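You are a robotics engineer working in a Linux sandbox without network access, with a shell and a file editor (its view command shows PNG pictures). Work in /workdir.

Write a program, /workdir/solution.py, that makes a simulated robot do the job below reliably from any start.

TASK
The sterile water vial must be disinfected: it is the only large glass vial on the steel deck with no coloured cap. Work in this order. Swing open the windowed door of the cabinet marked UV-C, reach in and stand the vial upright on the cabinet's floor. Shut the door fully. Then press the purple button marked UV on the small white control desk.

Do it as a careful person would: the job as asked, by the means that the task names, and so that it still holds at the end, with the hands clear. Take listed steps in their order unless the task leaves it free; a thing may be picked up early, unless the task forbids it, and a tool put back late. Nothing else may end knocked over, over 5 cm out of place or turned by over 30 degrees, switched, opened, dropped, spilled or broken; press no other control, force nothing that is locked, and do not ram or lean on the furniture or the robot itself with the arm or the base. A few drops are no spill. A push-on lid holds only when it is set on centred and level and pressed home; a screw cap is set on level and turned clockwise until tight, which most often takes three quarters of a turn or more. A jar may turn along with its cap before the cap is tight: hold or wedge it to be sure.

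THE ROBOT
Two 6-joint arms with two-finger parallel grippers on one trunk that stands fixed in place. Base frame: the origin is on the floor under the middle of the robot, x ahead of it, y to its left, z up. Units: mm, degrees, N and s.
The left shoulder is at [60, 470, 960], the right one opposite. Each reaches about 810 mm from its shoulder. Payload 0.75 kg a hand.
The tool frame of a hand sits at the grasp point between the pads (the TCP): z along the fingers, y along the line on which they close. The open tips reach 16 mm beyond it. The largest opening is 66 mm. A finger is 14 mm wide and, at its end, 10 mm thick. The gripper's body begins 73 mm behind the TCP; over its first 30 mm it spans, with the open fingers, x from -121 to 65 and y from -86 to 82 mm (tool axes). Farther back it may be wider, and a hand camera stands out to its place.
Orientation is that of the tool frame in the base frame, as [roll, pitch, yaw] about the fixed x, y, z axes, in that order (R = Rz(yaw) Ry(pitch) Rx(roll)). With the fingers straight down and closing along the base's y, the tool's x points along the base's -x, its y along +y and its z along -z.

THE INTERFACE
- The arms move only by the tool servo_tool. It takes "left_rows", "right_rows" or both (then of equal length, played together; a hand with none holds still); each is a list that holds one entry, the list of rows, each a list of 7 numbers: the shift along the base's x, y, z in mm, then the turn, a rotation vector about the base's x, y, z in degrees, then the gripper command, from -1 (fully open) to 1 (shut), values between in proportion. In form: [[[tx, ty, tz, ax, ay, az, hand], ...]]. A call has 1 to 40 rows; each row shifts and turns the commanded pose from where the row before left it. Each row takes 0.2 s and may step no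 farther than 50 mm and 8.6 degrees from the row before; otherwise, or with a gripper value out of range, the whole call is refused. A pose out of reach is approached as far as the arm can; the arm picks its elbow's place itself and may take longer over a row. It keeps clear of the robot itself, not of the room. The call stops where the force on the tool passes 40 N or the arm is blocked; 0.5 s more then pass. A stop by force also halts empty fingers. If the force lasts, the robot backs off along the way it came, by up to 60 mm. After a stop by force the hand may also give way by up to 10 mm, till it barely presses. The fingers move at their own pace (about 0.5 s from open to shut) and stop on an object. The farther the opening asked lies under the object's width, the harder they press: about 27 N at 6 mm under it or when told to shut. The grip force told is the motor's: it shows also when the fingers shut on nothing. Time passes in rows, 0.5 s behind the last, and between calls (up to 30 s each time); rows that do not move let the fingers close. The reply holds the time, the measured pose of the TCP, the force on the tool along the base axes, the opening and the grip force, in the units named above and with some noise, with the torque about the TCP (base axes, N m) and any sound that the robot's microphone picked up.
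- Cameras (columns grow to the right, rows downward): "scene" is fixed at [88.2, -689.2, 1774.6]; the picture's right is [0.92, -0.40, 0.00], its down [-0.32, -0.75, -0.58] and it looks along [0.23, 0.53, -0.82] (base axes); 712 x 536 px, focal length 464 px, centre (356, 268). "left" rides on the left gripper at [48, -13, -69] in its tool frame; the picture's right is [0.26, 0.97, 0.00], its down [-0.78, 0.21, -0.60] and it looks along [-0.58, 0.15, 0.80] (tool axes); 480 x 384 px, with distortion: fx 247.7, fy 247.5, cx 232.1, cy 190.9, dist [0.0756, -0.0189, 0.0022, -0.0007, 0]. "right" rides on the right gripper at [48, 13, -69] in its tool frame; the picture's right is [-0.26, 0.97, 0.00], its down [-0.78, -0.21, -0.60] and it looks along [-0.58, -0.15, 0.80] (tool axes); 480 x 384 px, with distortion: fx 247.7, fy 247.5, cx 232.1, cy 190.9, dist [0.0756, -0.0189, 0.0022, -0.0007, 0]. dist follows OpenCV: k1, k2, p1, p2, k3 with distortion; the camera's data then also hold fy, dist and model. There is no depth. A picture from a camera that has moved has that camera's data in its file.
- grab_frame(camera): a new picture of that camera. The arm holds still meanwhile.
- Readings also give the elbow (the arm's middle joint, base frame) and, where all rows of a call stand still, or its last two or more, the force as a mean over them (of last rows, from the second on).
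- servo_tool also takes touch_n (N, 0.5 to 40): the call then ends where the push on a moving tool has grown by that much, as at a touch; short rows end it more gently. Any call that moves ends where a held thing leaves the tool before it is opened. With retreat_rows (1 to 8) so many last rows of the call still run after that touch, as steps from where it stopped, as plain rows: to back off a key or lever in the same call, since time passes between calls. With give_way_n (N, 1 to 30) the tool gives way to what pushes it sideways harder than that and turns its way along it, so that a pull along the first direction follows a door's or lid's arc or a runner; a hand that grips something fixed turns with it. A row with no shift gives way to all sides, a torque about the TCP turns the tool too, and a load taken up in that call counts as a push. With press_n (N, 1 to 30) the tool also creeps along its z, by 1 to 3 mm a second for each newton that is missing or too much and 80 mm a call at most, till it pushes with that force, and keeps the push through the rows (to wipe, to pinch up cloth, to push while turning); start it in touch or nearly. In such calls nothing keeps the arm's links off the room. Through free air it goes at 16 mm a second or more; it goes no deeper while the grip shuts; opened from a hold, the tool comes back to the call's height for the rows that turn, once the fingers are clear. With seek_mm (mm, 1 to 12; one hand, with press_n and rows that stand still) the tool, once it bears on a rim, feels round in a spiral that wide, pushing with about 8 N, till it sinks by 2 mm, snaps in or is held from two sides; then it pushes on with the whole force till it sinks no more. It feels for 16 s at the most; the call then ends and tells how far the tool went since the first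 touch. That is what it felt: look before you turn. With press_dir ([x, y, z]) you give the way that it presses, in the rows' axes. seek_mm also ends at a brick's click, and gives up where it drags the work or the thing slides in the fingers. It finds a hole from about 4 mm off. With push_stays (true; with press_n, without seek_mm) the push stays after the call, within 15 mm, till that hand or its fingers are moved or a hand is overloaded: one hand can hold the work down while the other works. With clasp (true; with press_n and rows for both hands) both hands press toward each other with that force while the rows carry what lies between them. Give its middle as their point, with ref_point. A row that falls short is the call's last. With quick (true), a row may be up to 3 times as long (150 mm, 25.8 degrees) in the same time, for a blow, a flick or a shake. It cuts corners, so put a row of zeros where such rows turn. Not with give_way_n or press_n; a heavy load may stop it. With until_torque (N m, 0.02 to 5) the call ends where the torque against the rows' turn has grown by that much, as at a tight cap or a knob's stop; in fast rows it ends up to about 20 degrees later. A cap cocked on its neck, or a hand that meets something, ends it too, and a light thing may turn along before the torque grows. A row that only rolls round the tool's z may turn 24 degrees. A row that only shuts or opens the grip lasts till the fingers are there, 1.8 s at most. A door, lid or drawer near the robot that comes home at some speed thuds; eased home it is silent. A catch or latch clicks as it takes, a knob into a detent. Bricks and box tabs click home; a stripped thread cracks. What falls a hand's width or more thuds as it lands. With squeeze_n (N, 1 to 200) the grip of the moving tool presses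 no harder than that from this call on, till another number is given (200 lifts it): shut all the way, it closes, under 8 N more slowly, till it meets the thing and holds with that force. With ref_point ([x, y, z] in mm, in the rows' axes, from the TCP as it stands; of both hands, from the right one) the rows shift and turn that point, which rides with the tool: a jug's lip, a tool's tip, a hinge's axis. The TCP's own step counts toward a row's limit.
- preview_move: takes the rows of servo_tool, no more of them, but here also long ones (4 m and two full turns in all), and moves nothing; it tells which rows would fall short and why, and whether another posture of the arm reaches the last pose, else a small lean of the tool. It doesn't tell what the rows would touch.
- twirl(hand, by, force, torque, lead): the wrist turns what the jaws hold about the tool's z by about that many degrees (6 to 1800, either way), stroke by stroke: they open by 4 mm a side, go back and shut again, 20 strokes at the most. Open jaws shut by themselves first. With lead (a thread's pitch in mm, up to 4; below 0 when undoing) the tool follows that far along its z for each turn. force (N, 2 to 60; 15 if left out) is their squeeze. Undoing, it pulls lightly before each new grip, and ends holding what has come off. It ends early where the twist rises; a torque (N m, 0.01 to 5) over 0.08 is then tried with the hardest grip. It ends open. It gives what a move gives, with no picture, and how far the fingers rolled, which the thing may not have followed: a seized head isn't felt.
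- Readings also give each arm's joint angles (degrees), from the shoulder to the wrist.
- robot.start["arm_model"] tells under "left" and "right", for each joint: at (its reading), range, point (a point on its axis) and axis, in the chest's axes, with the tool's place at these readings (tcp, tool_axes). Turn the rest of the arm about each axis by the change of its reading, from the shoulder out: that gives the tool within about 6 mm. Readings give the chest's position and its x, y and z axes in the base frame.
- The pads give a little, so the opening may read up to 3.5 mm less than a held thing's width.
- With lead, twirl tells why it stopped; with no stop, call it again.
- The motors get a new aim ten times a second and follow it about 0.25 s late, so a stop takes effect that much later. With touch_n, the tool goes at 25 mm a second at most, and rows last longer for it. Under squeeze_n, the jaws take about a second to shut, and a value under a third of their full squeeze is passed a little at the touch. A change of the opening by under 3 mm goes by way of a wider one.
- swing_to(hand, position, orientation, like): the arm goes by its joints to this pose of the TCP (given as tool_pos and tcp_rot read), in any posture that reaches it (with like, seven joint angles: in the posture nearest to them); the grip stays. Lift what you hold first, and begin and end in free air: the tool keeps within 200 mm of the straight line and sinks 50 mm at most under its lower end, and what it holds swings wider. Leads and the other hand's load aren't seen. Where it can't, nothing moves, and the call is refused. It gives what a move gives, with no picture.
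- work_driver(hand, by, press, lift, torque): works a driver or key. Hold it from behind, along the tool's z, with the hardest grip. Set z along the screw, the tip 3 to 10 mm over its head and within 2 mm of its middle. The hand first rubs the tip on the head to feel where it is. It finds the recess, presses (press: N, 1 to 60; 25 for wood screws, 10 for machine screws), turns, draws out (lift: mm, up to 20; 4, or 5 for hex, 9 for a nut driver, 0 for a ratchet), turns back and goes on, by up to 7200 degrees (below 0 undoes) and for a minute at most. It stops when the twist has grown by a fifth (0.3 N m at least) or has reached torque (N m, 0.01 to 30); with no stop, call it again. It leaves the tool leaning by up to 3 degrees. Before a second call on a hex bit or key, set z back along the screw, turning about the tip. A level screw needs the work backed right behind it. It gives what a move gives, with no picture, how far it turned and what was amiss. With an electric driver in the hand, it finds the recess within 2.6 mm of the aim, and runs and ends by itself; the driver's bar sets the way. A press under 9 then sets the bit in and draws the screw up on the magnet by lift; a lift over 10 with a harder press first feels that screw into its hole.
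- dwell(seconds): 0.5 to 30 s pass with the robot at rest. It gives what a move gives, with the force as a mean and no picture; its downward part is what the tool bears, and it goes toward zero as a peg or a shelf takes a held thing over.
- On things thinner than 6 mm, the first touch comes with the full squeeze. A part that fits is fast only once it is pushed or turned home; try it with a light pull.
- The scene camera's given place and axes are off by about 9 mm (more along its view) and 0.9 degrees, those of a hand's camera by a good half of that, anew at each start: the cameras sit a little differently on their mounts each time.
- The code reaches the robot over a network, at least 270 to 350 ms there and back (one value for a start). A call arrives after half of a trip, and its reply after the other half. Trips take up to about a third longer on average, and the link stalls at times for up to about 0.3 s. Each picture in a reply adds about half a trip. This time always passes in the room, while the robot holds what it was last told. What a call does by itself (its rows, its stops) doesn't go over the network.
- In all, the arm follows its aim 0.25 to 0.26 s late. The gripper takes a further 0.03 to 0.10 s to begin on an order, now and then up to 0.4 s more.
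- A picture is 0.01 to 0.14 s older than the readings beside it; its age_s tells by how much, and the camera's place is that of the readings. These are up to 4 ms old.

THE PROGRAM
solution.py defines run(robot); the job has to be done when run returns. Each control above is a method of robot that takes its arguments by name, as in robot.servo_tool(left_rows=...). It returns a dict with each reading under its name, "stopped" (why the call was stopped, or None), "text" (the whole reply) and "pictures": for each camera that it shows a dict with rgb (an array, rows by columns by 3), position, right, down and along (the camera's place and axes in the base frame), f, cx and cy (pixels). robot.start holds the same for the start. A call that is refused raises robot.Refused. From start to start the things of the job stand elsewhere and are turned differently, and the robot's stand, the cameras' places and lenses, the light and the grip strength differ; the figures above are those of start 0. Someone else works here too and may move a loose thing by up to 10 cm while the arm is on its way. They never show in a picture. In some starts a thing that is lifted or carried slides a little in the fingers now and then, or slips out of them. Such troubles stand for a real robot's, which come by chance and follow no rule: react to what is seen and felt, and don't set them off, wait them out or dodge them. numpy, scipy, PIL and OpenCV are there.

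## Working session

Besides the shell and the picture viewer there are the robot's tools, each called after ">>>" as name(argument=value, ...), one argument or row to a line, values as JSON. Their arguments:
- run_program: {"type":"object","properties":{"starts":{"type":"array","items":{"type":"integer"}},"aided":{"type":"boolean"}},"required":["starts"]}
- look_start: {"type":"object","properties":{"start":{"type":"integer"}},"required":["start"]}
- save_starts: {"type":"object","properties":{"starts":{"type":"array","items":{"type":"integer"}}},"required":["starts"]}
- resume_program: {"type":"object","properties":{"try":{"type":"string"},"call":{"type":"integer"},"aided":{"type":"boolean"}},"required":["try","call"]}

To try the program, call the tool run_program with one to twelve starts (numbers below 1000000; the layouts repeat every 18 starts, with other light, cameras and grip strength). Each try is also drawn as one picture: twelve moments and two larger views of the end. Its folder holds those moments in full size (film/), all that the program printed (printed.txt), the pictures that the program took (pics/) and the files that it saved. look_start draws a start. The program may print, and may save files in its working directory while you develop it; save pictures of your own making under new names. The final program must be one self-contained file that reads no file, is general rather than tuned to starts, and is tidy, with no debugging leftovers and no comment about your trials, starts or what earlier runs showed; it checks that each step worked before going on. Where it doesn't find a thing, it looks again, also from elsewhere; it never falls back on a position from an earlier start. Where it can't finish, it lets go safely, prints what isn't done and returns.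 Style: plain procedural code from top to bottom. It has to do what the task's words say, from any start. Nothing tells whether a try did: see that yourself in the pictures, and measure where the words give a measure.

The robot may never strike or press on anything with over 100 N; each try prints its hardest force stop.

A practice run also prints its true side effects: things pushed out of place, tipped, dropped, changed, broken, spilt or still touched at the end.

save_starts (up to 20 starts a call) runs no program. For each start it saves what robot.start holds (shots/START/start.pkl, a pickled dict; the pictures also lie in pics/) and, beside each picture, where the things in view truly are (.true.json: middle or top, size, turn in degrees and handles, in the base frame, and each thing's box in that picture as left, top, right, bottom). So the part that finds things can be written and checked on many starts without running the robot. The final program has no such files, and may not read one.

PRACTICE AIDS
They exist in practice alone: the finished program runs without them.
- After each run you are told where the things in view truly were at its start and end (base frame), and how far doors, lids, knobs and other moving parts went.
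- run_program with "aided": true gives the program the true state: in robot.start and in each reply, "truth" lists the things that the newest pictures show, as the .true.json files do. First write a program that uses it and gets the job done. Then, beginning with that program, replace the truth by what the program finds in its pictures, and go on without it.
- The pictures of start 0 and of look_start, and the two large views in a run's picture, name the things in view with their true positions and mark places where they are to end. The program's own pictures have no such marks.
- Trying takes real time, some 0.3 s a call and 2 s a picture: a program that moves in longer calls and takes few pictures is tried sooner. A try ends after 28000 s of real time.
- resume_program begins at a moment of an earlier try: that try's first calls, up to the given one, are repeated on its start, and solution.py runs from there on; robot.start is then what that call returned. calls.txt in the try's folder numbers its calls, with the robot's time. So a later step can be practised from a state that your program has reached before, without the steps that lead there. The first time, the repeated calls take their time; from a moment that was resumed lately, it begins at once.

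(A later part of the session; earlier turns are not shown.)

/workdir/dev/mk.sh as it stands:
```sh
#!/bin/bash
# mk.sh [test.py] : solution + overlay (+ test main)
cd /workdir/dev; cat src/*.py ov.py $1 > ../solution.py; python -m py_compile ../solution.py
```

```bash
cd /workdir; cat dev/src/b_see.py
```

```text
# ---------------------------------------------------------------- fitting outlines to pictures
# An outline is a set of points with tangents. Each point names a blend of red, green and blue
# that is higher to its right, as the camera sees it, than to its left.

LIGHT = np.array([1, 1, 1]) / 3
VIOLET = np.array([0, -1, 1.0])
AMBER = np.array([1, 0, -1.0])
GREEN = np.array([-1, 1, 0.0])
BLUE = np.array([-1, 0, 1.0])


def grid(*axes):
    return np.stack(np.meshgrid(*axes, indexing="ij"), -1).reshape(-1, len(axes)).astype(float)


def unit(v):
    return v / (np.linalg.norm(v, axis=-1, keepdims=True) + 1e-9)


def line(a, b, count, margin=0.05):
    a, b = np.array(a, float), np.array(b, float)
    return a + np.linspace(margin, 1 - margin, count)[:, None] * (b - a), np.tile(unit(b - a), (count, 1))


def ring(centre, radius, count):
    """A level circle, clockwise from above."""
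    a = np.linspace(0, 2 * np.pi, count, endpoint=False)
    return centre + radius * np.c_[np.cos(a), -np.sin(a), 0 * a], np.c_[-np.sin(a), -np.cos(a), 0 * a]


def pixels(picture, c):
    """Pixels of points given in the camera's axes."""
    x, y = c[..., 0] / np.maximum(c[..., 2], 1e-3), c[..., 1] / np.maximum(c[..., 2], 1e-3)
    k1, k2, p1, p2, k3 = picture["dist"]
    r2 = np.minimum(x * x + y * y, 2.5)
    g = 1 + r2 * (k1 + r2 * (k2 + r2 * k3))
    x, y = x * g + 2 * p1 * x * y + p2 * (r2 + 2 * x * x), y * g + p1 * (r2 + 2 * y * y) + 2 * p2 * x * y
    return np.stack([picture["f"] * x + picture["cx"], picture["fy"] * y + picture["cy"]], -1)


def rays_through(picture, uv):
    """Directions, in the camera's axes, of the given pixels."""
    lens = np.array([[picture["f"], 0, picture["cx"]], [0, picture["fy"], picture["cy"]], [0, 0, 1]])
    flat = cv2.undistortPoints(uv[:, None], lens, np.array(picture["dist"]))[:, 0]
    return np.c_[flat, np.ones(len(flat))]


def project(picture, eye, axes, points, tangents):
    """Pixels and normals of an outline, for one camera pose or many."""
    c = (points - eye[..., None, :]) @ axes
    uv = pixels(picture, c)
    d = unit(pixels(picture, c + 0.5 * tangents @ axes) - uv)
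    return uv, np.stack([-d[..., 1], d[..., 0]], -1)


def in_picture(picture, uv, margin=3):
    height, width = picture["rgb"].shape[:2]
    return np.all((uv > margin) & (uv < np.array([width, height]) - 1 - margin), -1)


def sample(image, uv):
    flat = uv.astype(np.float32).reshape(-1, uv.shape[-2], 2)
    values = cv2.remap(image, flat[..., 0], flat[..., 1], cv2.INTER_LINEAR, borderMode=cv2.BORDER_REPLICATE)
    return values.reshape(*uv.shape[:-1], *image.shape[2:])


def outline_scores(picture, outline, blends, guesses, use, blur):
    """How well the picture's edges bear out the outline, for each of many guesses of its parameters."""
    image = cv2.GaussianBlur(picture["rgb"].astype(np.float32), (0, 0), blur)
    level = image.mean(2, keepdims=True) + 15
    gx, gy = (cv2.Sobel(image, -1, *order, scale=blur / 3) / level for order in ((1, 0), (0, 1)))
    scores = []
    for part in np.array_split(guesses, 1 + len(guesses) // 500):
        uv, normal = (a[:, use] for a in outline(part))
        edge = ((sample(gx, uv) * normal[..., :1] + sample(gy, uv) * normal[..., 1:]) * blends[use]).sum(2)
        scores.append(np.clip(edge * in_picture(picture, uv, 0), -0.05, 0.25).mean(1))
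    return np.concatenate(scores)


def best_apart(guesses, scores, gap, count):
    """The best guesses that differ from each other by more than gap."""
    best = []
    for guess in guesses[np.argsort(-scores)[:500]]:
        if len(best) < count and all(np.any(abs(guess - other) > gap) for other in best):
            best.append(guess)
    return np.array(best)


def nearest_edges(image, uv, normal, blends, reach):
    """Offset along its normal and strength of the best edge near each outline point."""
    offsets = np.arange(-reach - 1, reach + 1.01, 0.5)
    across = uv[:, None] + offsets[:, None] * normal[:, None]
    along = np.stack([normal[:, 1], -normal[:, 0]], -1)[:, None]
    profile = sum(sample(image, across + k * along) for k in (-1.5, 0, 1.5)) / 3
    value = (profile * blends[:, None]).sum(2)
    rise, offsets = value[:, 4:] - value[:, :-4], offsets[2:-2]
    peak = np.zeros(rise.shape, bool)
    peak[:, 1:-1] = (rise[:, 1:-1] >= rise[:, 2:]) & (rise[:, 1:-1] > rise[:, :-2])
    strength = peak * np.minimum(rise / (profile.mean(2)[:, 2:-2] + 15), 0.5) * np.exp(-0.5 * (offsets / reach) ** 2)
    i, k = np.arange(len(uv)), np.clip(strength.argmax(1), 1, len(offsets) - 2)
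    a, b, c = rise[i, k - 1], rise[i, k], rise[i, k + 1]
    return offsets[k] + 0.25 * np.clip((a - c) / np.minimum(a - 2 * b + c, -1e-6), -1, 1), strength[i, k]


def fit_outline(picture, outline, blends, spread, x, reaches, visible):
    """Draw an outline onto the picture's edges. Its parameters x are expected within spread of zero."""
    image = cv2.GaussianBlur(picture["rgb"].astype(np.float32), (0, 0), 0.8)
    spread = np.array(spread, float)
    for reach in reaches:
        uv, normal = outline(x)
        shown = in_picture(picture, uv) & visible(x)
        offset, strength = nearest_edges(image, uv, normal, blends, reach)
        edges, found = uv + offset[:, None] * normal, shown & (strength > 0.04)
        for scale in (reach / 2, reach / 4, reach / 4):
            nudged = np.vstack([x, x + 0.01 * np.diag(spread)])
            misses = ((outline(nudged)[0] - edges) * normal).sum(2)[:, found]
            miss, slope = misses[0], (misses[1:] - misses[0]) / 0.01
            weight = 1 / (1 + (miss / scale) ** 2) / 1.5**2
            firmness = (slope * weight) @ slope.T + np.eye(len(x))
            x = x - spread * np.linalg.solve(firmness, slope @ (weight * miss) + x / spread)
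    uv = outline(x)[0]
    hit = found & (abs(((uv - edges) * normal).sum(1)) < 1)
    return SimpleNamespace(x=x, uv=uv, shown=shown, hit=hit, cov=np.linalg.inv(firmness) * np.outer(spread, spread))


# ---------------------------------------------------------------- the hand cameras

def camera_as_read(picture):
    u, _, v = np.linalg.svd(np.array([picture["right"], picture["down"], picture["along"]], float).T)
    return np.array(picture["position"], float), u @ v


def finger_outline():
    """The edges of both fingertips, fully open, in the tool's axes."""
    parts = []
    near, far = np.array([10.47, 32.1, 16]), np.array([0.36, 32.1, 16])
    for side in (1, -1):
        for a, b, count, margin in ((near + [6.3, 12.4, -30], near, 14, 0.05), (near, far, 7, 0.2),
                                    (far, far + [-12.5, 2.9, -40], 14, 0.05)):
            points, tangents = line(a * [1, side, 1], b * [1, side, 1], count, margin)
            parts.append((points, side * tangents))
    return (np.vstack(column) for column in zip(*parts))


def measure_mount(hand, picture):
    """Find how the camera sits on the hand from the open fingers, and keep the best such measurement."""
    arm = job.arms[hand]
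    points, tangents = finger_outline()
    blends, everything = np.tile(LIGHT, (len(points), 1)), np.ones(len(points), bool)
    eye, axes = arm.told_mount

    def outline(x):
        return project(picture, eye + x[..., 3:] @ axes.T, turn(x[..., :3]) @ axes, points, tangents)

    across = np.arange(-18, 19, 1.5)
    guesses = grid([0], [0], [0], across, across, np.arange(-36, 37, 3))
    for guess in best_apart(guesses, outline_scores(picture, outline, blends, guesses, everything, 3), 3.5, 6):
        fit = fit_outline(picture, outline, blends, [0.35] * 3 + [5, 5, 12], guess, (8, 6, 4, 3, 2), lambda x: everything)
        if fit.hit.mean() > arm.mount_quality:
            arm.mount, arm.mount_quality = (eye + axes @ fit.x[3:], turn(fit.x[:3]) @ axes), fit.hit.mean()


def know_camera(hand):
    """Hold the open fingers before one background after another until they show how the camera sits.
    The dark fingers stand out best where each pixel is taken at its brightest."""
    arm, picture = job.arms[hand], job.robot.start["pictures"][hand]
    measure_mount(hand, picture)
    for x, y, pitch in ((300, 400, 105), (300, 280, 110), (280, 460, 95)):
        if arm.mount_quality > 0.9:
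            return
        go(hand, (x, y * SIDE[hand], 1100), facing(0, pitch))
        picture = dict(picture, rgb=np.maximum(picture["rgb"], look(hand).picture["rgb"]))
        measure_mount(hand, picture)
    if arm.mount_quality < 0.75:
        raise Trouble(f"the {hand} camera does not show the fingers clearly")


def make_view(hand, picture):
    """A picture with the joint readings and the jaws' opening that belong to it."""
    arm = job.arms[hand]
    eye, axes = camera_as_read(picture)
    R = axes @ arm.told_mount[1].T
    q = inverse(hand, eye - R @ arm.told_mount[0], R, arm.bend)
    return SimpleNamespace(hand=hand, picture=picture, q=q, width=opening(hand))


def look(hand):
    return make_view(hand, job.robot.grab_frame(camera=hand)["pictures"][hand])


def tool_of(view):
    return true_pose(view.hand, view.q, job.cell, job.arms[view.hand].error)


def camera_on(hand, p, R):
    eye, axes = job.arms[hand].mount
    return p + R @ eye, R @ axes


def behind_fingers(view, p, R, points):
    """Which points of the cell the fingers hide when the tool has the given pose."""
    eye = job.arms[view.hand].mount[0]
    ways, steps = (points - p) @ R - eye, np.arange(20, 130, 3.0)
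    x, y, z = np.moveaxis(eye + unit(ways)[..., None, :] * steps[:, None], -1, 0)
    back, out = 16 - z, abs(y) - view.width / 2
    bulge = np.clip(back - 35, 0, 15)
    inside = (back > -2.5) & (out > -2.5) & (out < 4.5 + 0.4 * back + bulge)
    inside &= (x > -3.5 - 0.24 * back) & (x < 11.5 + 0.24 * back + bulge / 2)
    return (inside & (steps < np.linalg.norm(ways, axis=-1, keepdims=True))).any(-1)


# ---------------------------------------------------------------- finding the cell

DECK_Z = 780.0
HANDLE = np.array([-32.1, 265.4, 940.0])
UV_BUTTON = np.array([17.0, 421.5, 824.9])
BUTTON_PITCH = np.array([0, 40.8, 0])


def cell_outline(eye, door_angle):
    """Names, points, tangents and colour blends of the sign, the desk with its buttons, and the door."""
    parts = []

    def add(name, blend, points, tangents):
        parts.append(([name] * len(points), points, tangents, np.tile(blend, (len(points), 1))))

    def add_edges(name, blend, corners):
        for a, b in zip(corners, corners[1:]):
            add(name, blend, *line(a, b, int(np.linalg.norm(np.subtract(a, b)) / 15) + 2))

    def on_front(x, corners):
        return [(x, y, z) for y, z in corners]

    left, right, top, band, bottom = 245.9, 46.9, 1197.1, 1167.1, 1122.2
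    if eye[0] < -40:
        add_edges("sign", VIOLET, on_front(15.3, [(left, top), (right, top), (right, band), (left, band), (left, top)]))
        add_edges("sign", LIGHT, on_front(15.3, [(right, band), (right, bottom), (left, bottom), (left, band)]))

    left, right, near, stripe, far, z = 568.9, 355.7, -19, 126, 139.8, 817.9
    add_edges("desk", GREEN, [(far, left, z), (far, right, z)])
    add_edges("desk", GREEN, [(stripe, right, z), (stripe, left, z)])
    add_edges("desk", LIGHT, [(stripe, right, z), (near, right, z)])
    add_edges("desk", LIGHT, [(near, left, z), (stripe, left, z)])
    for k, blend in enumerate((VIOLET, BLUE, GREEN, GREEN)):
        centre = UV_BUTTON + k * BUTTON_PITCH
        points, tangents = ring(centre, 9.8, 10)
        points[:, 2] += np.clip(0.3 * (centre - points) @ unit((eye - centre) * [1, 1, 0]), -1.5, 1.5)
        add("buttons", blend, points, tangents)

    if door_angle is not None:
        swung = euler("z", door_angle)
        left, right, top, bottom = 239.8, 42.4, 1025.3, 837.9
        window = on_front(4.1, [(left, top), (right, top), (right, bottom), (left, bottom), (left, top)])
        add_edges("door", AMBER, list(window @ swung.T))
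        bar = swung @ HANDLE * [1, 1, 0]
        flank = 5 * unit(np.cross(bar - eye, UP))
        add("door", LIGHT, *line(bar + flank + 985 * UP, bar + flank + 875 * UP, 12))
        add("door", LIGHT, *line(bar - flank + 875 * UP, bar - flank + 985 * UP, 12))
    return (np.concatenate(column) for column in zip(*parts))


def sight_cell(view, door_angle):
    """Measure the tool's pose in the cell from one picture; None if the cell is not recognised."""
    picture = view.picture
    p, R = tool_of(view)
    eye, axes = camera_on(view.hand, p, R)
    _, points, tangents, blends = cell_outline(eye, door_angle)

    def outline(x):
        return project(picture, *camera_on(view.hand, p + x[..., 3:], turn(x[..., :3]) @ R), points, tangents)

    def visible(x):
        return ~behind_fingers(view, p + x[3:], turn(x[:3]) @ R, points)

    def fit_from(x, reaches):
        return fit_outline(picture, outline, blends, [4] * 3 + [15] * 3, x, reaches, visible)

    def share(fit):
        return fit.hit.sum() / max(fit.shown.sum(), 50)

    nothing = np.zeros(6)
    fits = [fit_from(nothing, reaches) for reaches in ((5, 3, 2), (14, 10, 7, 5, 3, 2))]
    use = visible(nothing) & in_picture(picture, outline(nothing)[0], -10)
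    if max(map(share, fits)) < 0.8 and use.sum() > 20:
        guesses = grid(np.arange(-12, 13), np.arange(-12, 13), np.arange(-6, 7, 3), [0], [0], [0])
        guesses[:, :3] = guesses[:, :3] @ axes.T
        for guess in best_apart(guesses, outline_scores(picture, outline, blends, guesses, use, 4), 2, 8):
            fits.append(fit_from(guess, (28, 20, 14, 10, 7, 5, 3, 2)))
    fit = max(fits, key=lambda f: f.hit.sum())
    if share(fit) < 0.6:
        return None
    doubt = 0.3 * fit.cov + np.diag([0.08] * 3 + [0.5] * 3) ** 2
    eye, axes = camera_on(view.hand, p + fit.x[3:], turn(fit.x[:3]) @ R)
    return SimpleNamespace(view=view, eye=eye, axes=axes, weight=np.linalg.cholesky(np.linalg.inv(doubt)).T)


def calibrate(view, door_angle=0):
    """Add a picture of the cell to the estimate of where it stands and of the arms' errors."""
    sighting = sight_cell(view, door_angle)
    if sighting is None:
        return False
    job.sightings.append(sighting)
    spread = np.r_[100, 100, 10, 2, 2 * ([2.5, 1, 1, 6, 1.5, 3] + [0.5] * 3 + [2.5] * 3)]
    expected = np.r_[job.cell[:2], np.zeros(26)]

    def misses(x):
        errors = {"left": x[4:16], "right": x[16:]}
        parts = [(x - expected) / spread]
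        for s in job.sightings:
            hand = s.view.hand
            p, R = true_pose(hand, s.view.q, x[:4], errors[hand])
            seen = s.axes @ job.arms[hand].mount[1].T
            parts.append(s.weight @ np.r_[turn_vector(seen @ R.T), s.eye - seen @ job.arms[hand].mount[0] - p])
        return np.concatenate(parts)

    x = least_squares(misses, np.r_[job.cell, job.arms["left"].error, job.arms["right"].error], x_scale=spread,
                      loss="soft_l1", f_scale=3, ftol=1e-4).x
    job.cell, job.arms["left"].error, job.arms["right"].error = x[:4], x[4:16], x[16:]
    return True


def see_door_angle(view, expected):
    """How far the door stands open, from a picture of its outer side."""
    p, R = tool_of(view)
    eye, axes = camera_on(view.hand, p, R)
    names, points, tangents, blends = cell_outline(eye, expected)

    def outline(changes):
        back = euler("z", -changes)
        return project(view.picture, back @ eye, back @ axes, points, tangents)

    changes = grid(np.arange(max(-15, -1 - expected), 15, 0.2))
    use = (names == "door") & ~behind_fingers(view, p, R, points)
    return expected + changes[outline_scores(view.picture, outline, blends, changes, use, 1).argmax(), 0]


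def window_glow(view):
    """How bright the top of the shut door's window is, against the door's frame."""
    eye, axes = camera_on(view.hand, *tool_of(view))
    window, frame = grid([4], range(120, 171, 5), range(985, 1011, 5)), grid([0], range(10, 36, 5), range(860, 941, 10))
    image = view.picture["rgb"][..., 0].astype(np.float32)
    window, frame = (np.median(sample(image, pixels(view.picture, (part - eye) @ axes))) for part in (window, frame))
    return (window + 5) / (frame + 5)


def colour_spots(view, low, high):
    """Places, at the buttons' height, of the spots with a hue in the given range on a white ground."""
    picture = view.picture
    rgb = cv2.GaussianBlur(picture["rgb"].astype(np.float32), (0, 0), 1)
    ground = cv2.morphologyEx(rgb, cv2.MORPH_CLOSE, np.ones((35, 35), np.uint8))
    hue, saturation, _ = cv2.split(cv2.cvtColor(rgb / (ground + 1), cv2.COLOR_RGB2HSV))
    mask = (hue > low) & (hue < high) & (saturation > 0.25) & (ground.min(2) > 60)
    _, _, stats, centres = cv2.connectedComponentsWithStats(mask.astype(np.uint8))
    centres = centres[1:][stats[1:, cv2.CC_STAT_AREA] > 15]
    if len(centres) == 0:
        return []
    eye, axes = camera_on(view.hand, *tool_of(view))
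    rays = rays_through(picture, centres) @ axes.T
    return [eye + ray * (UV_BUTTON[2] - eye[2]) / ray[2] for ray in rays if ray[2] < -0.2]


def spot_uv_button(view):
    """The purple button, known by the blue one and the green one next in its row; None if not seen."""
    purple, blue, green = (colour_spots(view, *hues) for hues in ((240, 310), (190, 235), (95, 170)))
    rows = [(np.linalg.norm(b - u - BUTTON_PITCH) + np.linalg.norm(g - b - BUTTON_PITCH), u)
            for u in purple for b in blue for g in green]
    miss, place = min(rows, key=lambda row: row[0], default=(np.inf, None))
    return place if miss < 35 else None


def begin(robot):
    job.robot, job.reply = robot, robot.start
    job.cell, job.sightings, job.arms, job.door_open, job.clicks = np.zeros(4), [], {}, False, 0
    for hand in SIDE:
        p, R = read_pose(hand)
        eye, axes = camera_as_read(robot.start["pictures"][hand])
        mount = R.T @ (eye - p), R.T @ axes
        bend = 1 if robot.start[hand + "_joint angles"][5] > 0 else -1
        job.arms[hand] = SimpleNamespace(bend=bend, width=WIDE, holding=0, error=np.zeros(12),
                                         told_mount=mount, mount=mount, mount_quality=0.6)
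        start_afresh(hand)
```

```bash
cd /workdir; cat dev/src/bb_vial.py dev/src/c_plan.py; cat dev/ov.py; cat dev/p.sh dev/o.sh dev/L.py
```

```text
# ---------------------------------------------------------------- finding the vial

VIAL_RADIUS = 24.0
VIAL_HEIGHT = 107.5
# Radius and height of the corners of the vial's body, of its bare metal cap and of the stopper that shows in that.
BODY = np.array([[21.5, 0.5], [23, 1.5], [23.5, 3.5], [23.5, 72], [23, 75.5], [21.5, 78.5], [19, 81.5], [15.7, 84.5],
                 [11, 88]])
CAP = np.array([[10.2, 100], [10.2, VIAL_HEIGHT]])
STOPPER = np.array([[4.6, VIAL_HEIGHT]])
# Radius and weight of the upright edges of the glass and of the water.
SIDES = [(23.5, 1), (21.5, 0.5)]
# Radius, height, half angle and weight of the label's edges, the cap's lower edge and the water line.
BANDS = [(23.7, 12.7, 0.9, 0.6), (23.7, 64.5, 0.9, 0.6), (10.2, 99.5, 0.9, 1), (21.7, 71, 3, 0.8)]


def dot(a, b):
    return (a * b).sum(-1, keepdims=True)


def vial_outline(eye, foot, axis):
    """Points, tangents and weights of the vial's outline as seen from eye, for many poses."""
    foot, axis = foot[:, None], axis[:, None]
    side, height = unit(np.cross(foot - eye, axis)), dot(eye - foot, axis)
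    parts = []

    def add(points, tangents, counts):
        spacing = np.linalg.norm(np.cross(np.gradient(points, axis=1), unit(points - eye)), axis=-1)
        parts.append((points, tangents, np.minimum(spacing, 5) * counts))

    for corners, count in ((BODY, 32), (CAP, 16), (STOPPER, 10)):
        ray = unit(foot + corners[:, 1].mean() * axis - eye)
        around = (np.arange(count)[:, None] + 0.5) * 2 * np.pi / count
        normal = np.cos(around) * side + np.sin(around) * np.cross(side, ray)
        for _ in range(2):
            normal = unit(normal - dot(normal, ray) * ray)
            outward = unit(normal - dot(normal, axis) * axis)
            k = (dot(normal, outward) * corners[:, 0] + dot(normal, axis) * corners[:, 1]).argmax(-1)
            points = foot + corners[k, :1] * outward + corners[k, 1:] * axis
            ray = unit(points - eye)
        by_neck = (abs(dot(points - foot, side))[..., 0] < 12) & (corners[k, 1] > 80)
        from_above = dot(ray, axis)[..., 0] < -0.4
        add(points, np.cross(normal, ray), ~by_neck if corners is BODY else from_above if corners is STOPPER else 1.5)

    toward = eye - foot - height * axis
    for radius, weight in SIDES:
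        cosine = np.minimum(radius / np.linalg.norm(toward, axis=-1, keepdims=True), 1)
        for sine in (np.sqrt(1 - cosine**2), -np.sqrt(1 - cosine**2)):
            points = foot + radius * (cosine * unit(toward) + sine * side) + np.arange(5, 71, 5)[:, None] * axis
            add(points, axis + 0 * points, weight * (cosine[..., 0] < 0.9))

    for radius, level, reach, weight in BANDS:
        around = np.linspace(-reach, reach, int(9 * reach) + 1)[:, None]
        outward = np.cos(around) * unit(toward) + np.sin(around) * side
        points = foot + radius * outward + level * axis
        add(points, np.cross(axis, outward), weight * ((reach > 2) | (dot(outward, unit(eye - points))[..., 0] > 0.3)))
    return (np.concatenate(column, 1) for column in zip(*parts))


def edge_directions(view):
    """For each pixel the doubled angle of the edge there, as a vector that is 1 long at any clear edge,
    and whether the view is free of the fingers there."""
    image = np.log(cv2.GaussianBlur(view.picture["rgb"].astype(np.float32), (0, 0), 0.9) + 20)
    gx, gy = cv2.Scharr(image, -1, 1, 0) / 32, cv2.Scharr(image, -1, 0, 1) / 32
    xx, yy, xy = (gx * gx).mean(2), (gy * gy).mean(2), (gx * gy).mean(2)
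    height, width = xx.shape
    eye, axes = job.arms[view.hand].mount
    rays = rays_through(view.picture, grid(np.arange(1.5, height, 4), np.arange(1.5, width, 4))[:, ::-1].copy())
    hidden = behind_fingers(view, np.zeros(3), np.eye(3), eye + 500 * rays @ axes.T).reshape(-1, (width + 2) // 4)
    free = 1 - cv2.resize(hidden.astype(np.float32), (width, height))
    strength = xx + yy + 0.015**2
    return np.dstack([(xx - yy) / strength, 2 * xy / strength, np.ones_like(xx)]) * free[..., None]


def vial_scores(view, edges, feet, axes, blur):
    """How well the picture's edges run along the vial's outline, for many poses of the vial."""
    eye, frame = camera_on(view.hand, *tool_of(view))
    edges = cv2.GaussianBlur(edges, (0, 0), blur)
    scores = []
    for part in np.array_split(np.c_[feet, axes + 0 * feet].astype(np.float32), 1 + len(feet) // 300):
        points, tangents, weights = vial_outline(eye, part[:, :3], part[:, 3:])
        uv, normal = project(view.picture, eye, frame, points, tangents)
        a, b, free = np.moveaxis(sample(edges, uv), -1, 0)
        shown = weights * in_picture(view.picture, uv, 1)
        agree = a * (normal[..., 0] ** 2 - normal[..., 1] ** 2) + 2 * b * normal[..., 0] * normal[..., 1]
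        scores.append((shown * agree).sum(1) / np.maximum((shown * free).sum(1), 0.7 * weights.sum(1)))
    return np.concatenate(scores)


def search_vial(view, guesses, spacing, place):
    """The best match for the vial near a grid of guesses, and its score; place turns guesses into feet and axes."""
    edges = edge_directions(view)
    eye, frame = camera_on(view.hand, *tool_of(view))
    feet, axes = place(guesses)
    middles = (feet + 70 * axes - eye) @ frame
    inside = in_picture(view.picture, pixels(view.picture, middles), 0) & (middles[:, 2] > 30)
    if not inside.any():
        return guesses[0], 0
    guesses = guesses[inside]
    blur = np.clip(0.4 * spacing[0] * view.picture["f"] / np.median(middles[inside, 2]), 1.2, 4)
    peaks = best_apart(guesses, vial_scores(view, edges, *place(guesses), blur), 2.5 * spacing, 8)
    steps = grid(*[[-1, 0, 1]] * len(spacing)) * spacing
    for scale in (0.6, 0.5, 0.3, 0.2):
        trials = peaks[:, None] + scale * steps
        scores = vial_scores(view, edges, *place(np.vstack(trials)), max(1, scale * blur)).reshape(len(peaks), -1)
        peaks = trials[np.arange(len(peaks)), scores.argmax(1)]
    return peaks[scores.max(1).argmax()], scores.max()


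def vial_on_deck(view):
    """The foot of the likeliest vial that stands on the free part of the deck, and its score."""
    def place(spots):
        return np.c_[spots, np.full(len(spots), DECK_Z)], UP

    spots = grid(np.arange(-290, 100, 4), np.arange(100, 820, 4))
    feet = place(spots)[0]
    spot, score = search_vial(view, spots[gap_to(FURNITURE[1:], feet + 10 * UP) > 18], np.array([4, 4]), place)
    return np.r_[spot, DECK_Z], score


def vial_near(view, foot, reach):
    """The foot of the likeliest standing vial within reach of where it is expected, and its score."""
    shifts = np.arange(-reach, reach + 1, 3)
    return search_vial(view, foot + grid(shifts, shifts, [-3, 0, 3]), np.array([3, 3, 2]), lambda feet: (feet, UP))


def vial_in_hand(view):
    """How the vial sits in the jaws, and the score: how far ahead of the TCP its axis is, how far below the TCP
    its foot is, and the tool's pitch at which it is upright."""
    p, R = tool_of(view)

    def place(grips):
        sine, cosine = np.sin(np.radians(grips[:, 2:3])), np.cos(np.radians(grips[:, 2:3]))
        ahead, axis = cosine * R[:, 2] - sine * R[:, 0], -sine * R[:, 2] - cosine * R[:, 0]
        return p + grips[:, :1] * ahead - grips[:, 1:2] * axis + grips[:, 3:] * R[:, 1], axis

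    grips = grid(np.arange(-12, 28, 3), np.arange(40, 101, 3), np.arange(-8, 49, 4), [0])
    grip, score = search_vial(view, grips, np.array([3, 3, 4, 1]), place)
    return grip[:3], score


def cap_is_bare(view, foot):
    """Whether the top of the vial at foot, seen from above, is without colour."""
    eye, frame = camera_on(view.hand, *tool_of(view))
    top = ring(foot + VIAL_HEIGHT * UP, 6, 16)[0]
    colour = sample(view.picture["rgb"].astype(np.float32), pixels(view.picture, (top - eye) @ frame)).mean((0))
    return np.ptp(colour) < 0.25 * colour.max()
# ---------------------------------------------------------------- choosing poses for the left hand

FLOOR_Z = 810.0
GRIP_HEIGHT = 58.0
GRIP_LEAD = 6.0
STAND_OFF = 75.0

# Boxes to keep out of, as x, y and z ranges in the cell.
FURNITURE = np.array([
    [[-900, 900], [-900, 1500], [0, DECK_Z]],   # deck
    [[15, 400], [-85, 340], [0, FLOOR_Z]],      # cabinet: floor, walls, roof and lamps
    [[15, 400], [275, 340], [0, 1300]],
    [[15, 400], [-85, 15], [0, 1300]],
    [[15, 400], [-85, 340], [1050, 1300]],
    [[36, 220], [217, 233], [1024, 1050]],
    [[36, 220], [57, 73], [1024, 1050]],
    [[-19, 140], [355, 569], [0, 818]],         # desk and its controls
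    [[5, 140], [365, 560], [0, 845]],
    [[10, 200], [590, 900], [0, 900]],          # tray of capped vials
], float)
SHUT_DOOR = np.array([[-40, 15], [0, 292], [0, 1068]], float)
OPEN_DOOR = np.array([[-295, 15], [-200, 70], [0, 1068]], float)


def block(x, y, z, counts):
    return grid(*(np.linspace(*span, count) for span, count in zip((x, y, z), counts)))


# Points on the outside of the left hand, in the tool's axes.
HAND_SHAPE = np.vstack([
    block((0, 10), (-35, 35), (16, 16), (2, 2, 1)),          # fingertips
    block((-20, 26), (-56, 56), (-70, -38), (2, 2, 3)),      # finger roots
    block((-18, 18), (-86, 82), (-95, -73), (2, 13, 3)),     # rail
    block((-27, 27), (-80, 80), (-100, -95), (2, 13, 2)),
    block((65, 65), (-28, 2), (-81, -81), (1, 2, 1)),        # camera
    block((-121, -121), (-22, 22), (-122, -122), (1, 3, 1)),  # bracket on top
    block((-105, -105), (-22, 22), (-96, -96), (1, 3, 1)),
    block((-30, 30), (-35, 35), (-215, -100), (2, 2, 8)),    # wrist
])


def in_cell(p):
    return euler("z", -job.cell[3]) @ (np.array(p, float) - job.cell[:3])


def gap_to(boxes, points):
    outside = np.maximum(boxes[..., 0] - points[..., None, :], points[..., None, :] - boxes[..., 1])
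    return np.linalg.norm(np.maximum(outside, 0), axis=-1).min(-1)


def clearance(p, R):
    """The least gap between the left hand and the furniture, for one tool position or many."""
    table = [[-2000, in_cell((180, 300, 0))[0]], [-2000, 2000], [0, 833]]
    boxes = np.array([*FURNITURE, table, OPEN_DOOR if job.door_open else SHUT_DOOR])
    return gap_to(boxes, np.asarray(p, float)[..., None, :] + HAND_SHAPE @ R.T).min(-1)


def wrist_offset(p, R):
    """From the left shoulder to the wrist."""
    return p - 200 * R[:, 2] - in_cell(shoulder("left"))


def heading(R):
    """The level direction in which a tool with level jaws points."""
    return unit(np.cross(R[:, 1], [0, 0, 1]))


def yaw_of(R):
    return np.degrees(np.arctan2(*heading(R)[1::-1]))


def holding(foot, R, short=0):
    """The tool's position when it holds the vial that stands at foot, or is still short of it on its way down."""
    return foot + (GRIP_HEIGHT + 0.45 * short) * UP - (GRIP_LEAD + short) * heading(R)


def plan_hover(foot, yaw, pitch):
    """A pose above the height of the vial from which the camera sees it and the hand can come down to it."""
    R = facing(yaw, pitch)
    for steeper, short in ((20, 100), (15, 100), (10, 100), (10, 80), (5, 100), (5, 80), (0, 100), (0, 70)):
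        hover = foot + 160 * UP - short * heading(R), facing(yaw, pitch + steeper)
        path = joint_path("left", hover, [(holding(foot, R, STAND_OFF), R)], 10)
        if (path is not None and abs(np.array(path)[:, 4]).min() > 20 and clearance(*hover) > 15
                and np.hypot(*wrist_offset(*hover)[:2]) > 145):
            break
    return hover


def plan_reach(height, pitch):
    """The deepest pose in the cabinet at which the left hand can set the vial down. In the later ones
    its rail, which would not pass the jamb, stays outside."""
    for x, y, yaw in ((80, 165, -9), (76, 150, -21), (55, 201, -9), (50, 200, -12), (45, 198, -15), (40, 196, -18),
                      (35, 197, -21)):
        p, R = np.array([x, y, FLOOR_Z + height]), facing(yaw, pitch)
        if joints_for("left", p, R)[2] > 40:
            return p, R
    raise Trouble("the cabinet is out of the left arm's reach")


def doorway(p, R):
    """Where the way into the cabinet that ends at this pose begins."""
    return p - heading(R) * (p[0] + 50) / heading(R)[0]


def way_to_door(p, R, pitch):
    """The poses by which the lifted vial gets past the desk and before the cabinet."""
    goal, ahead = plan_reach(GRIP_HEIGHT, pitch)
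    x, y, _ = doorway(goal, ahead)
    return [(np.r_[min(p[0], -80), p[1:]], R), (np.array([x - 20, y + 30, p[2]]), ahead)]


def grasp_choices(foot, pitch):
    """The yaws at which the left hand has room to take the vial from the side, best first."""
    choices = []
    for yaw in range(-120, 121, 5):
        R = facing(yaw, pitch)
        way = np.array([holding(foot, R, short) for short in np.linspace(0, STAND_OFF, 4)])
        joints = np.array([joints_for("left", p, R) for p in way])
        bend, roll = abs(joints[:, 4]), abs(joints[:, 3])
        if (within_range(joints) and bend.min() > 25 and np.hypot(*wrist_offset(way, R).T[:2]).min() > 160
                and joints[:, 2].min() > 50 and (gap := clearance(way, R).min()) > 6):
            strain = max(0, roll.max() - 110, bend.max() - 80)
            choices.append((min(gap, 18) - 0.05 * abs(yaw) - 0.1 * strain, yaw))
    return [yaw for _, yaw in sorted(choices, reverse=True)]


def plan_grasp(foot, margin):
    """Yaw and pitch of the best grasp that the arm can come to and carry away from, with a margin to its body."""
    for pitch in (20, 25, 35):
        for yaw in grasp_choices(foot, pitch):
            R, hover = facing(yaw, pitch), plan_hover(foot, yaw, pitch)
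            tight = foot - margin * np.array([1, 0, 1])
            lifted = holding(foot, R) + 15 * UP
            stations = [(holding(tight, R, STAND_OFF), R), (holding(tight, R), R), (lifted, R)]
            stations += way_to_door(lifted, R, pitch)
            way_down = joint_path("left", hover, stations, 20)
            way_over = np.linspace(read_joints("left"), joints_for("left", *hover), 13)[1:]
            if (way_down is not None and within_range(way_over)
                    and min(clearance(*true_pose("left", q, job.cell, job.arms["left"].error)) for q in way_over) > 20
                    and in_reach("left", [*way_over, *way_down[::len(way_down) // 28 + 1]])):
                return yaw, pitch
    raise Trouble("the vial stands where the left hand cannot take it")



# ======== development overlay
import pickle
np.set_printoptions(precision=1,suppress=True,linewidth=170)
LOG=[];OUT=open('out.txt','w')
def note(*a): print(*a,file=OUT,flush=True)
class Spy:
    def __init__(s,robot): s.r=robot;s.start=robot.start;s.Refused=robot.Refused;LOG.append(('start',{},robot.start,None))
    def __getattr__(s,n):
        def f(**k):
            r=getattr(s.r,n)(**k)
            import copy,sys
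            fr=sys._getframe(1);names=[]
            while fr and fr.f_code.co_name not in('run','main','_run'): names.append(fr.f_code.co_name);fr=fr.f_back
            tag='<'.join(names[-1::-1][:3])
            LOG.append((n,k,r,dict(tag=tag,cell=job.cell.copy(),arms=copy.deepcopy(job.arms))))
            h='left' if 'left_rows' in k or k.get('hand')=='left' else 'right'
            if n in('servo_tool','swing_to'):
                old=job.reply;job.reply=r;p,R=pose(h);job.reply=old
                z=R[:,2]
                note(len(LOG)-1,f"{r['clock']:.0f}",tag,h[0],p,np.degrees([np.arctan2(z[1],z[0]),np.arcsin(-z[2]),np.arcsin(R[2,1])]),'F',np.round(r[h+'_force']).astype(int),'w',r[h+'_grip_width'],r[h+'_finger_force'],'q',np.round(np.delete(r[h+'_joint angles'],2)).astype(int),'lag',job.arms[h].lag[0].round().astype(int),(r['stopped'] or '')[:90],*[l for l in r['text'].split('\n') if 'sound' in l or 'hear' in l])
            else: note(len(LOG)-1,n,tag,k if n=='grab_frame' else r['text'][:60])
            return r
        return f
_cal=calibrate
def calibrate(view,*a,**k):
    p0,R0=tool_of(view);ok=_cal(view,*a,**k);p,R=tool_of(view)
    note('   cal',view.hand,ok,'moved',p-p0,turn_vector(R@R0.T),'cell',job.cell,'err',job.arms[view.hand].error,'mq',round(job.arms[view.hand].mount_quality,2));return ok
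def tr(n,r=None): return ([t for t in (r or job.reply).get('truth',[]) if t['name']==n] or [None])[0]
_run=globals().get('run')
def run(robot):
    spy=Spy(robot)
    try: (globals().get('main') or _run)(spy)
    finally: pickle.dump(LOG,open('log.pkl','wb'))
def _truth():
    for e in LOG[::-1]:
        if e[0]=='grab_frame':
            t=tr('sterile water vial',e[2]);d=tr('ultraviolet cabinet door',job.robot.start)
            if not t or not d: return ''
            return 'TRUE',np.array([t['centre'][0]-d['pivot'][0],t['centre'][1]-d['pivot'][1],t['foot_top_z'][0]]),'tilt',t.get('tilt')
def _wrap(n):
    f=globals()[n]
    def g(*a,**k):
        r=f(*a,**k);note('  >',n,*([np.round(x,2) for x in r] if isinstance(r,tuple) else [r if r is None else np.round(r*1.0,2)]),*(_truth() if 'vial' in n else ''));return r
    globals()[n]=g
_pg=plan_grasp
for _n in('vial_on_deck','vial_near','vial_in_hand','cap_is_bare','see_door_angle','window_glow','plan_grasp'): _wrap(_n)

_kc=know_camera
def know_camera(h):
    _kc(h);a=job.arms[h];note('  > mount',h[0],(a.mount[0]-a.told_mount[0])@a.told_mount[1],round(a.mount_quality,2),len(LOG))
#!/bin/bash
for D in "$@"; do echo == $D; grep -E '^  >|[Ss]top|heard|slip|left the|force' $D/out.txt | grep -v cap_is_bare | sed 's/  */ /g; s/\[ /[/g; s/ \]/]/g; s/\. / /g; s/\.\]/]/g; s/ q \[.*lag \[[^]]*\]//; s/ tilt 0//; s/^ > //; s/vial_//; s/ TRUE /=/; s/ 780\]/]/g; s/.*heard: click/click/; s/stand_vial_inside<//' | cut -c1-230 | tr '\n' ';'; echo; done
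#!/bin/bash
# o.sh dir [from] : all ; p.sh dir : perception only
D=${1:-$(ls -d /workdir/runs/* | tail -1)}; cut -c1-260 $D/out.txt | sed 's/<glide<follow//; s/<go<glide//; s/  */ /g; s/\[ /[/g' | grep -v '^[0-9]* grab_frame' | tail -n +${2:-1}
import pickle,json,glob,time,sys,os
exec(''.join(open(f).read() for f in sorted(glob.glob('/workdir/dev/src/*.py'))))
np.set_printoptions(precision=1,suppress=True,linewidth=170)
def load(s): return pickle.load(open(f'/workdir/shots/{s}/start.pkl','rb'))
def truth(s): return {t['name']:t for t in json.load(open(f'/workdir/shots/{s}/pics/000_scene.true.json'))['things']}
def save(n,im): cv2.imwrite(n,np.ascontiguousarray(im[...,::-1]))
def restore(LOG,i,final=True):
    """job state at log entry i (with the last calibration)"""
    s=LOG[i][3];job.cell=(LOG[-1][3] if final else s)['cell'];job.arms=s['arms']
    if final:
        for h in SIDE:
            for k in('error','mount'): setattr(job.arms[h],k,getattr(LOG[-1][3]['arms'][h],k))
    job.reply=[e[2] for e in LOG[:i+1] if 'clock' in e[2] and 'left_tool_pos' in e[2]][-1]
def view_at(LOG,i,final=True):
    restore(LOG,i,final);h=LOG[i][1]['camera'];mq=job.arms[h].mount_quality;job.arms[h].mount_quality=1
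    return make_view(h,LOG[i][2]['pictures'][h])
def ortho(v,o,ex,ey,w,h,res=2,gam=.6):
    eye,axes=camera_on(v.hand,*tool_of(v));a,b=np.meshgrid(np.arange(0,w,1/res),np.arange(0,h,1/res))
    X=np.array(o,float)+a[...,None]*ex+b[...,None]*ey;uv=pixels(v.picture,(X-eye)@axes).astype(np.float32)
    return (255*(cv2.remap(v.picture['rgb'],uv[...,0],uv[...,1],cv2.INTER_CUBIC)/255.)**gam).astype(np.uint8)
def overlay(v,P,sc=2,gam=.6,col=(255,255,0),im=None,r=1):
    eye,axes=camera_on(v.hand,*tool_of(v));uv=pixels(v.picture,(np.array(P,float)-eye)@axes)
    if im is None: im=cv2.resize((255*(v.picture['rgb']/255.)**gam).astype(np.uint8),None,fx=sc,fy=sc,interpolation=cv2.INTER_CUBIC)
    for u in uv:
        if abs(u).max()<1500: cv2.circle(im,tuple(((u*sc+(sc-1)/2)*16).astype(int)),int(16*r),col,-1,cv2.LINE_AA,4)
    return im
```

```bash
cd /workdir; dev/mk.sh; ls runs | tail -3; df -h /workdir | tail -1; du -sh runs
```

```text
022_start90008
022_start90009
022_start90010
/dev/vda        252G  3.1G   79G   4% /
1.3G	runs
```

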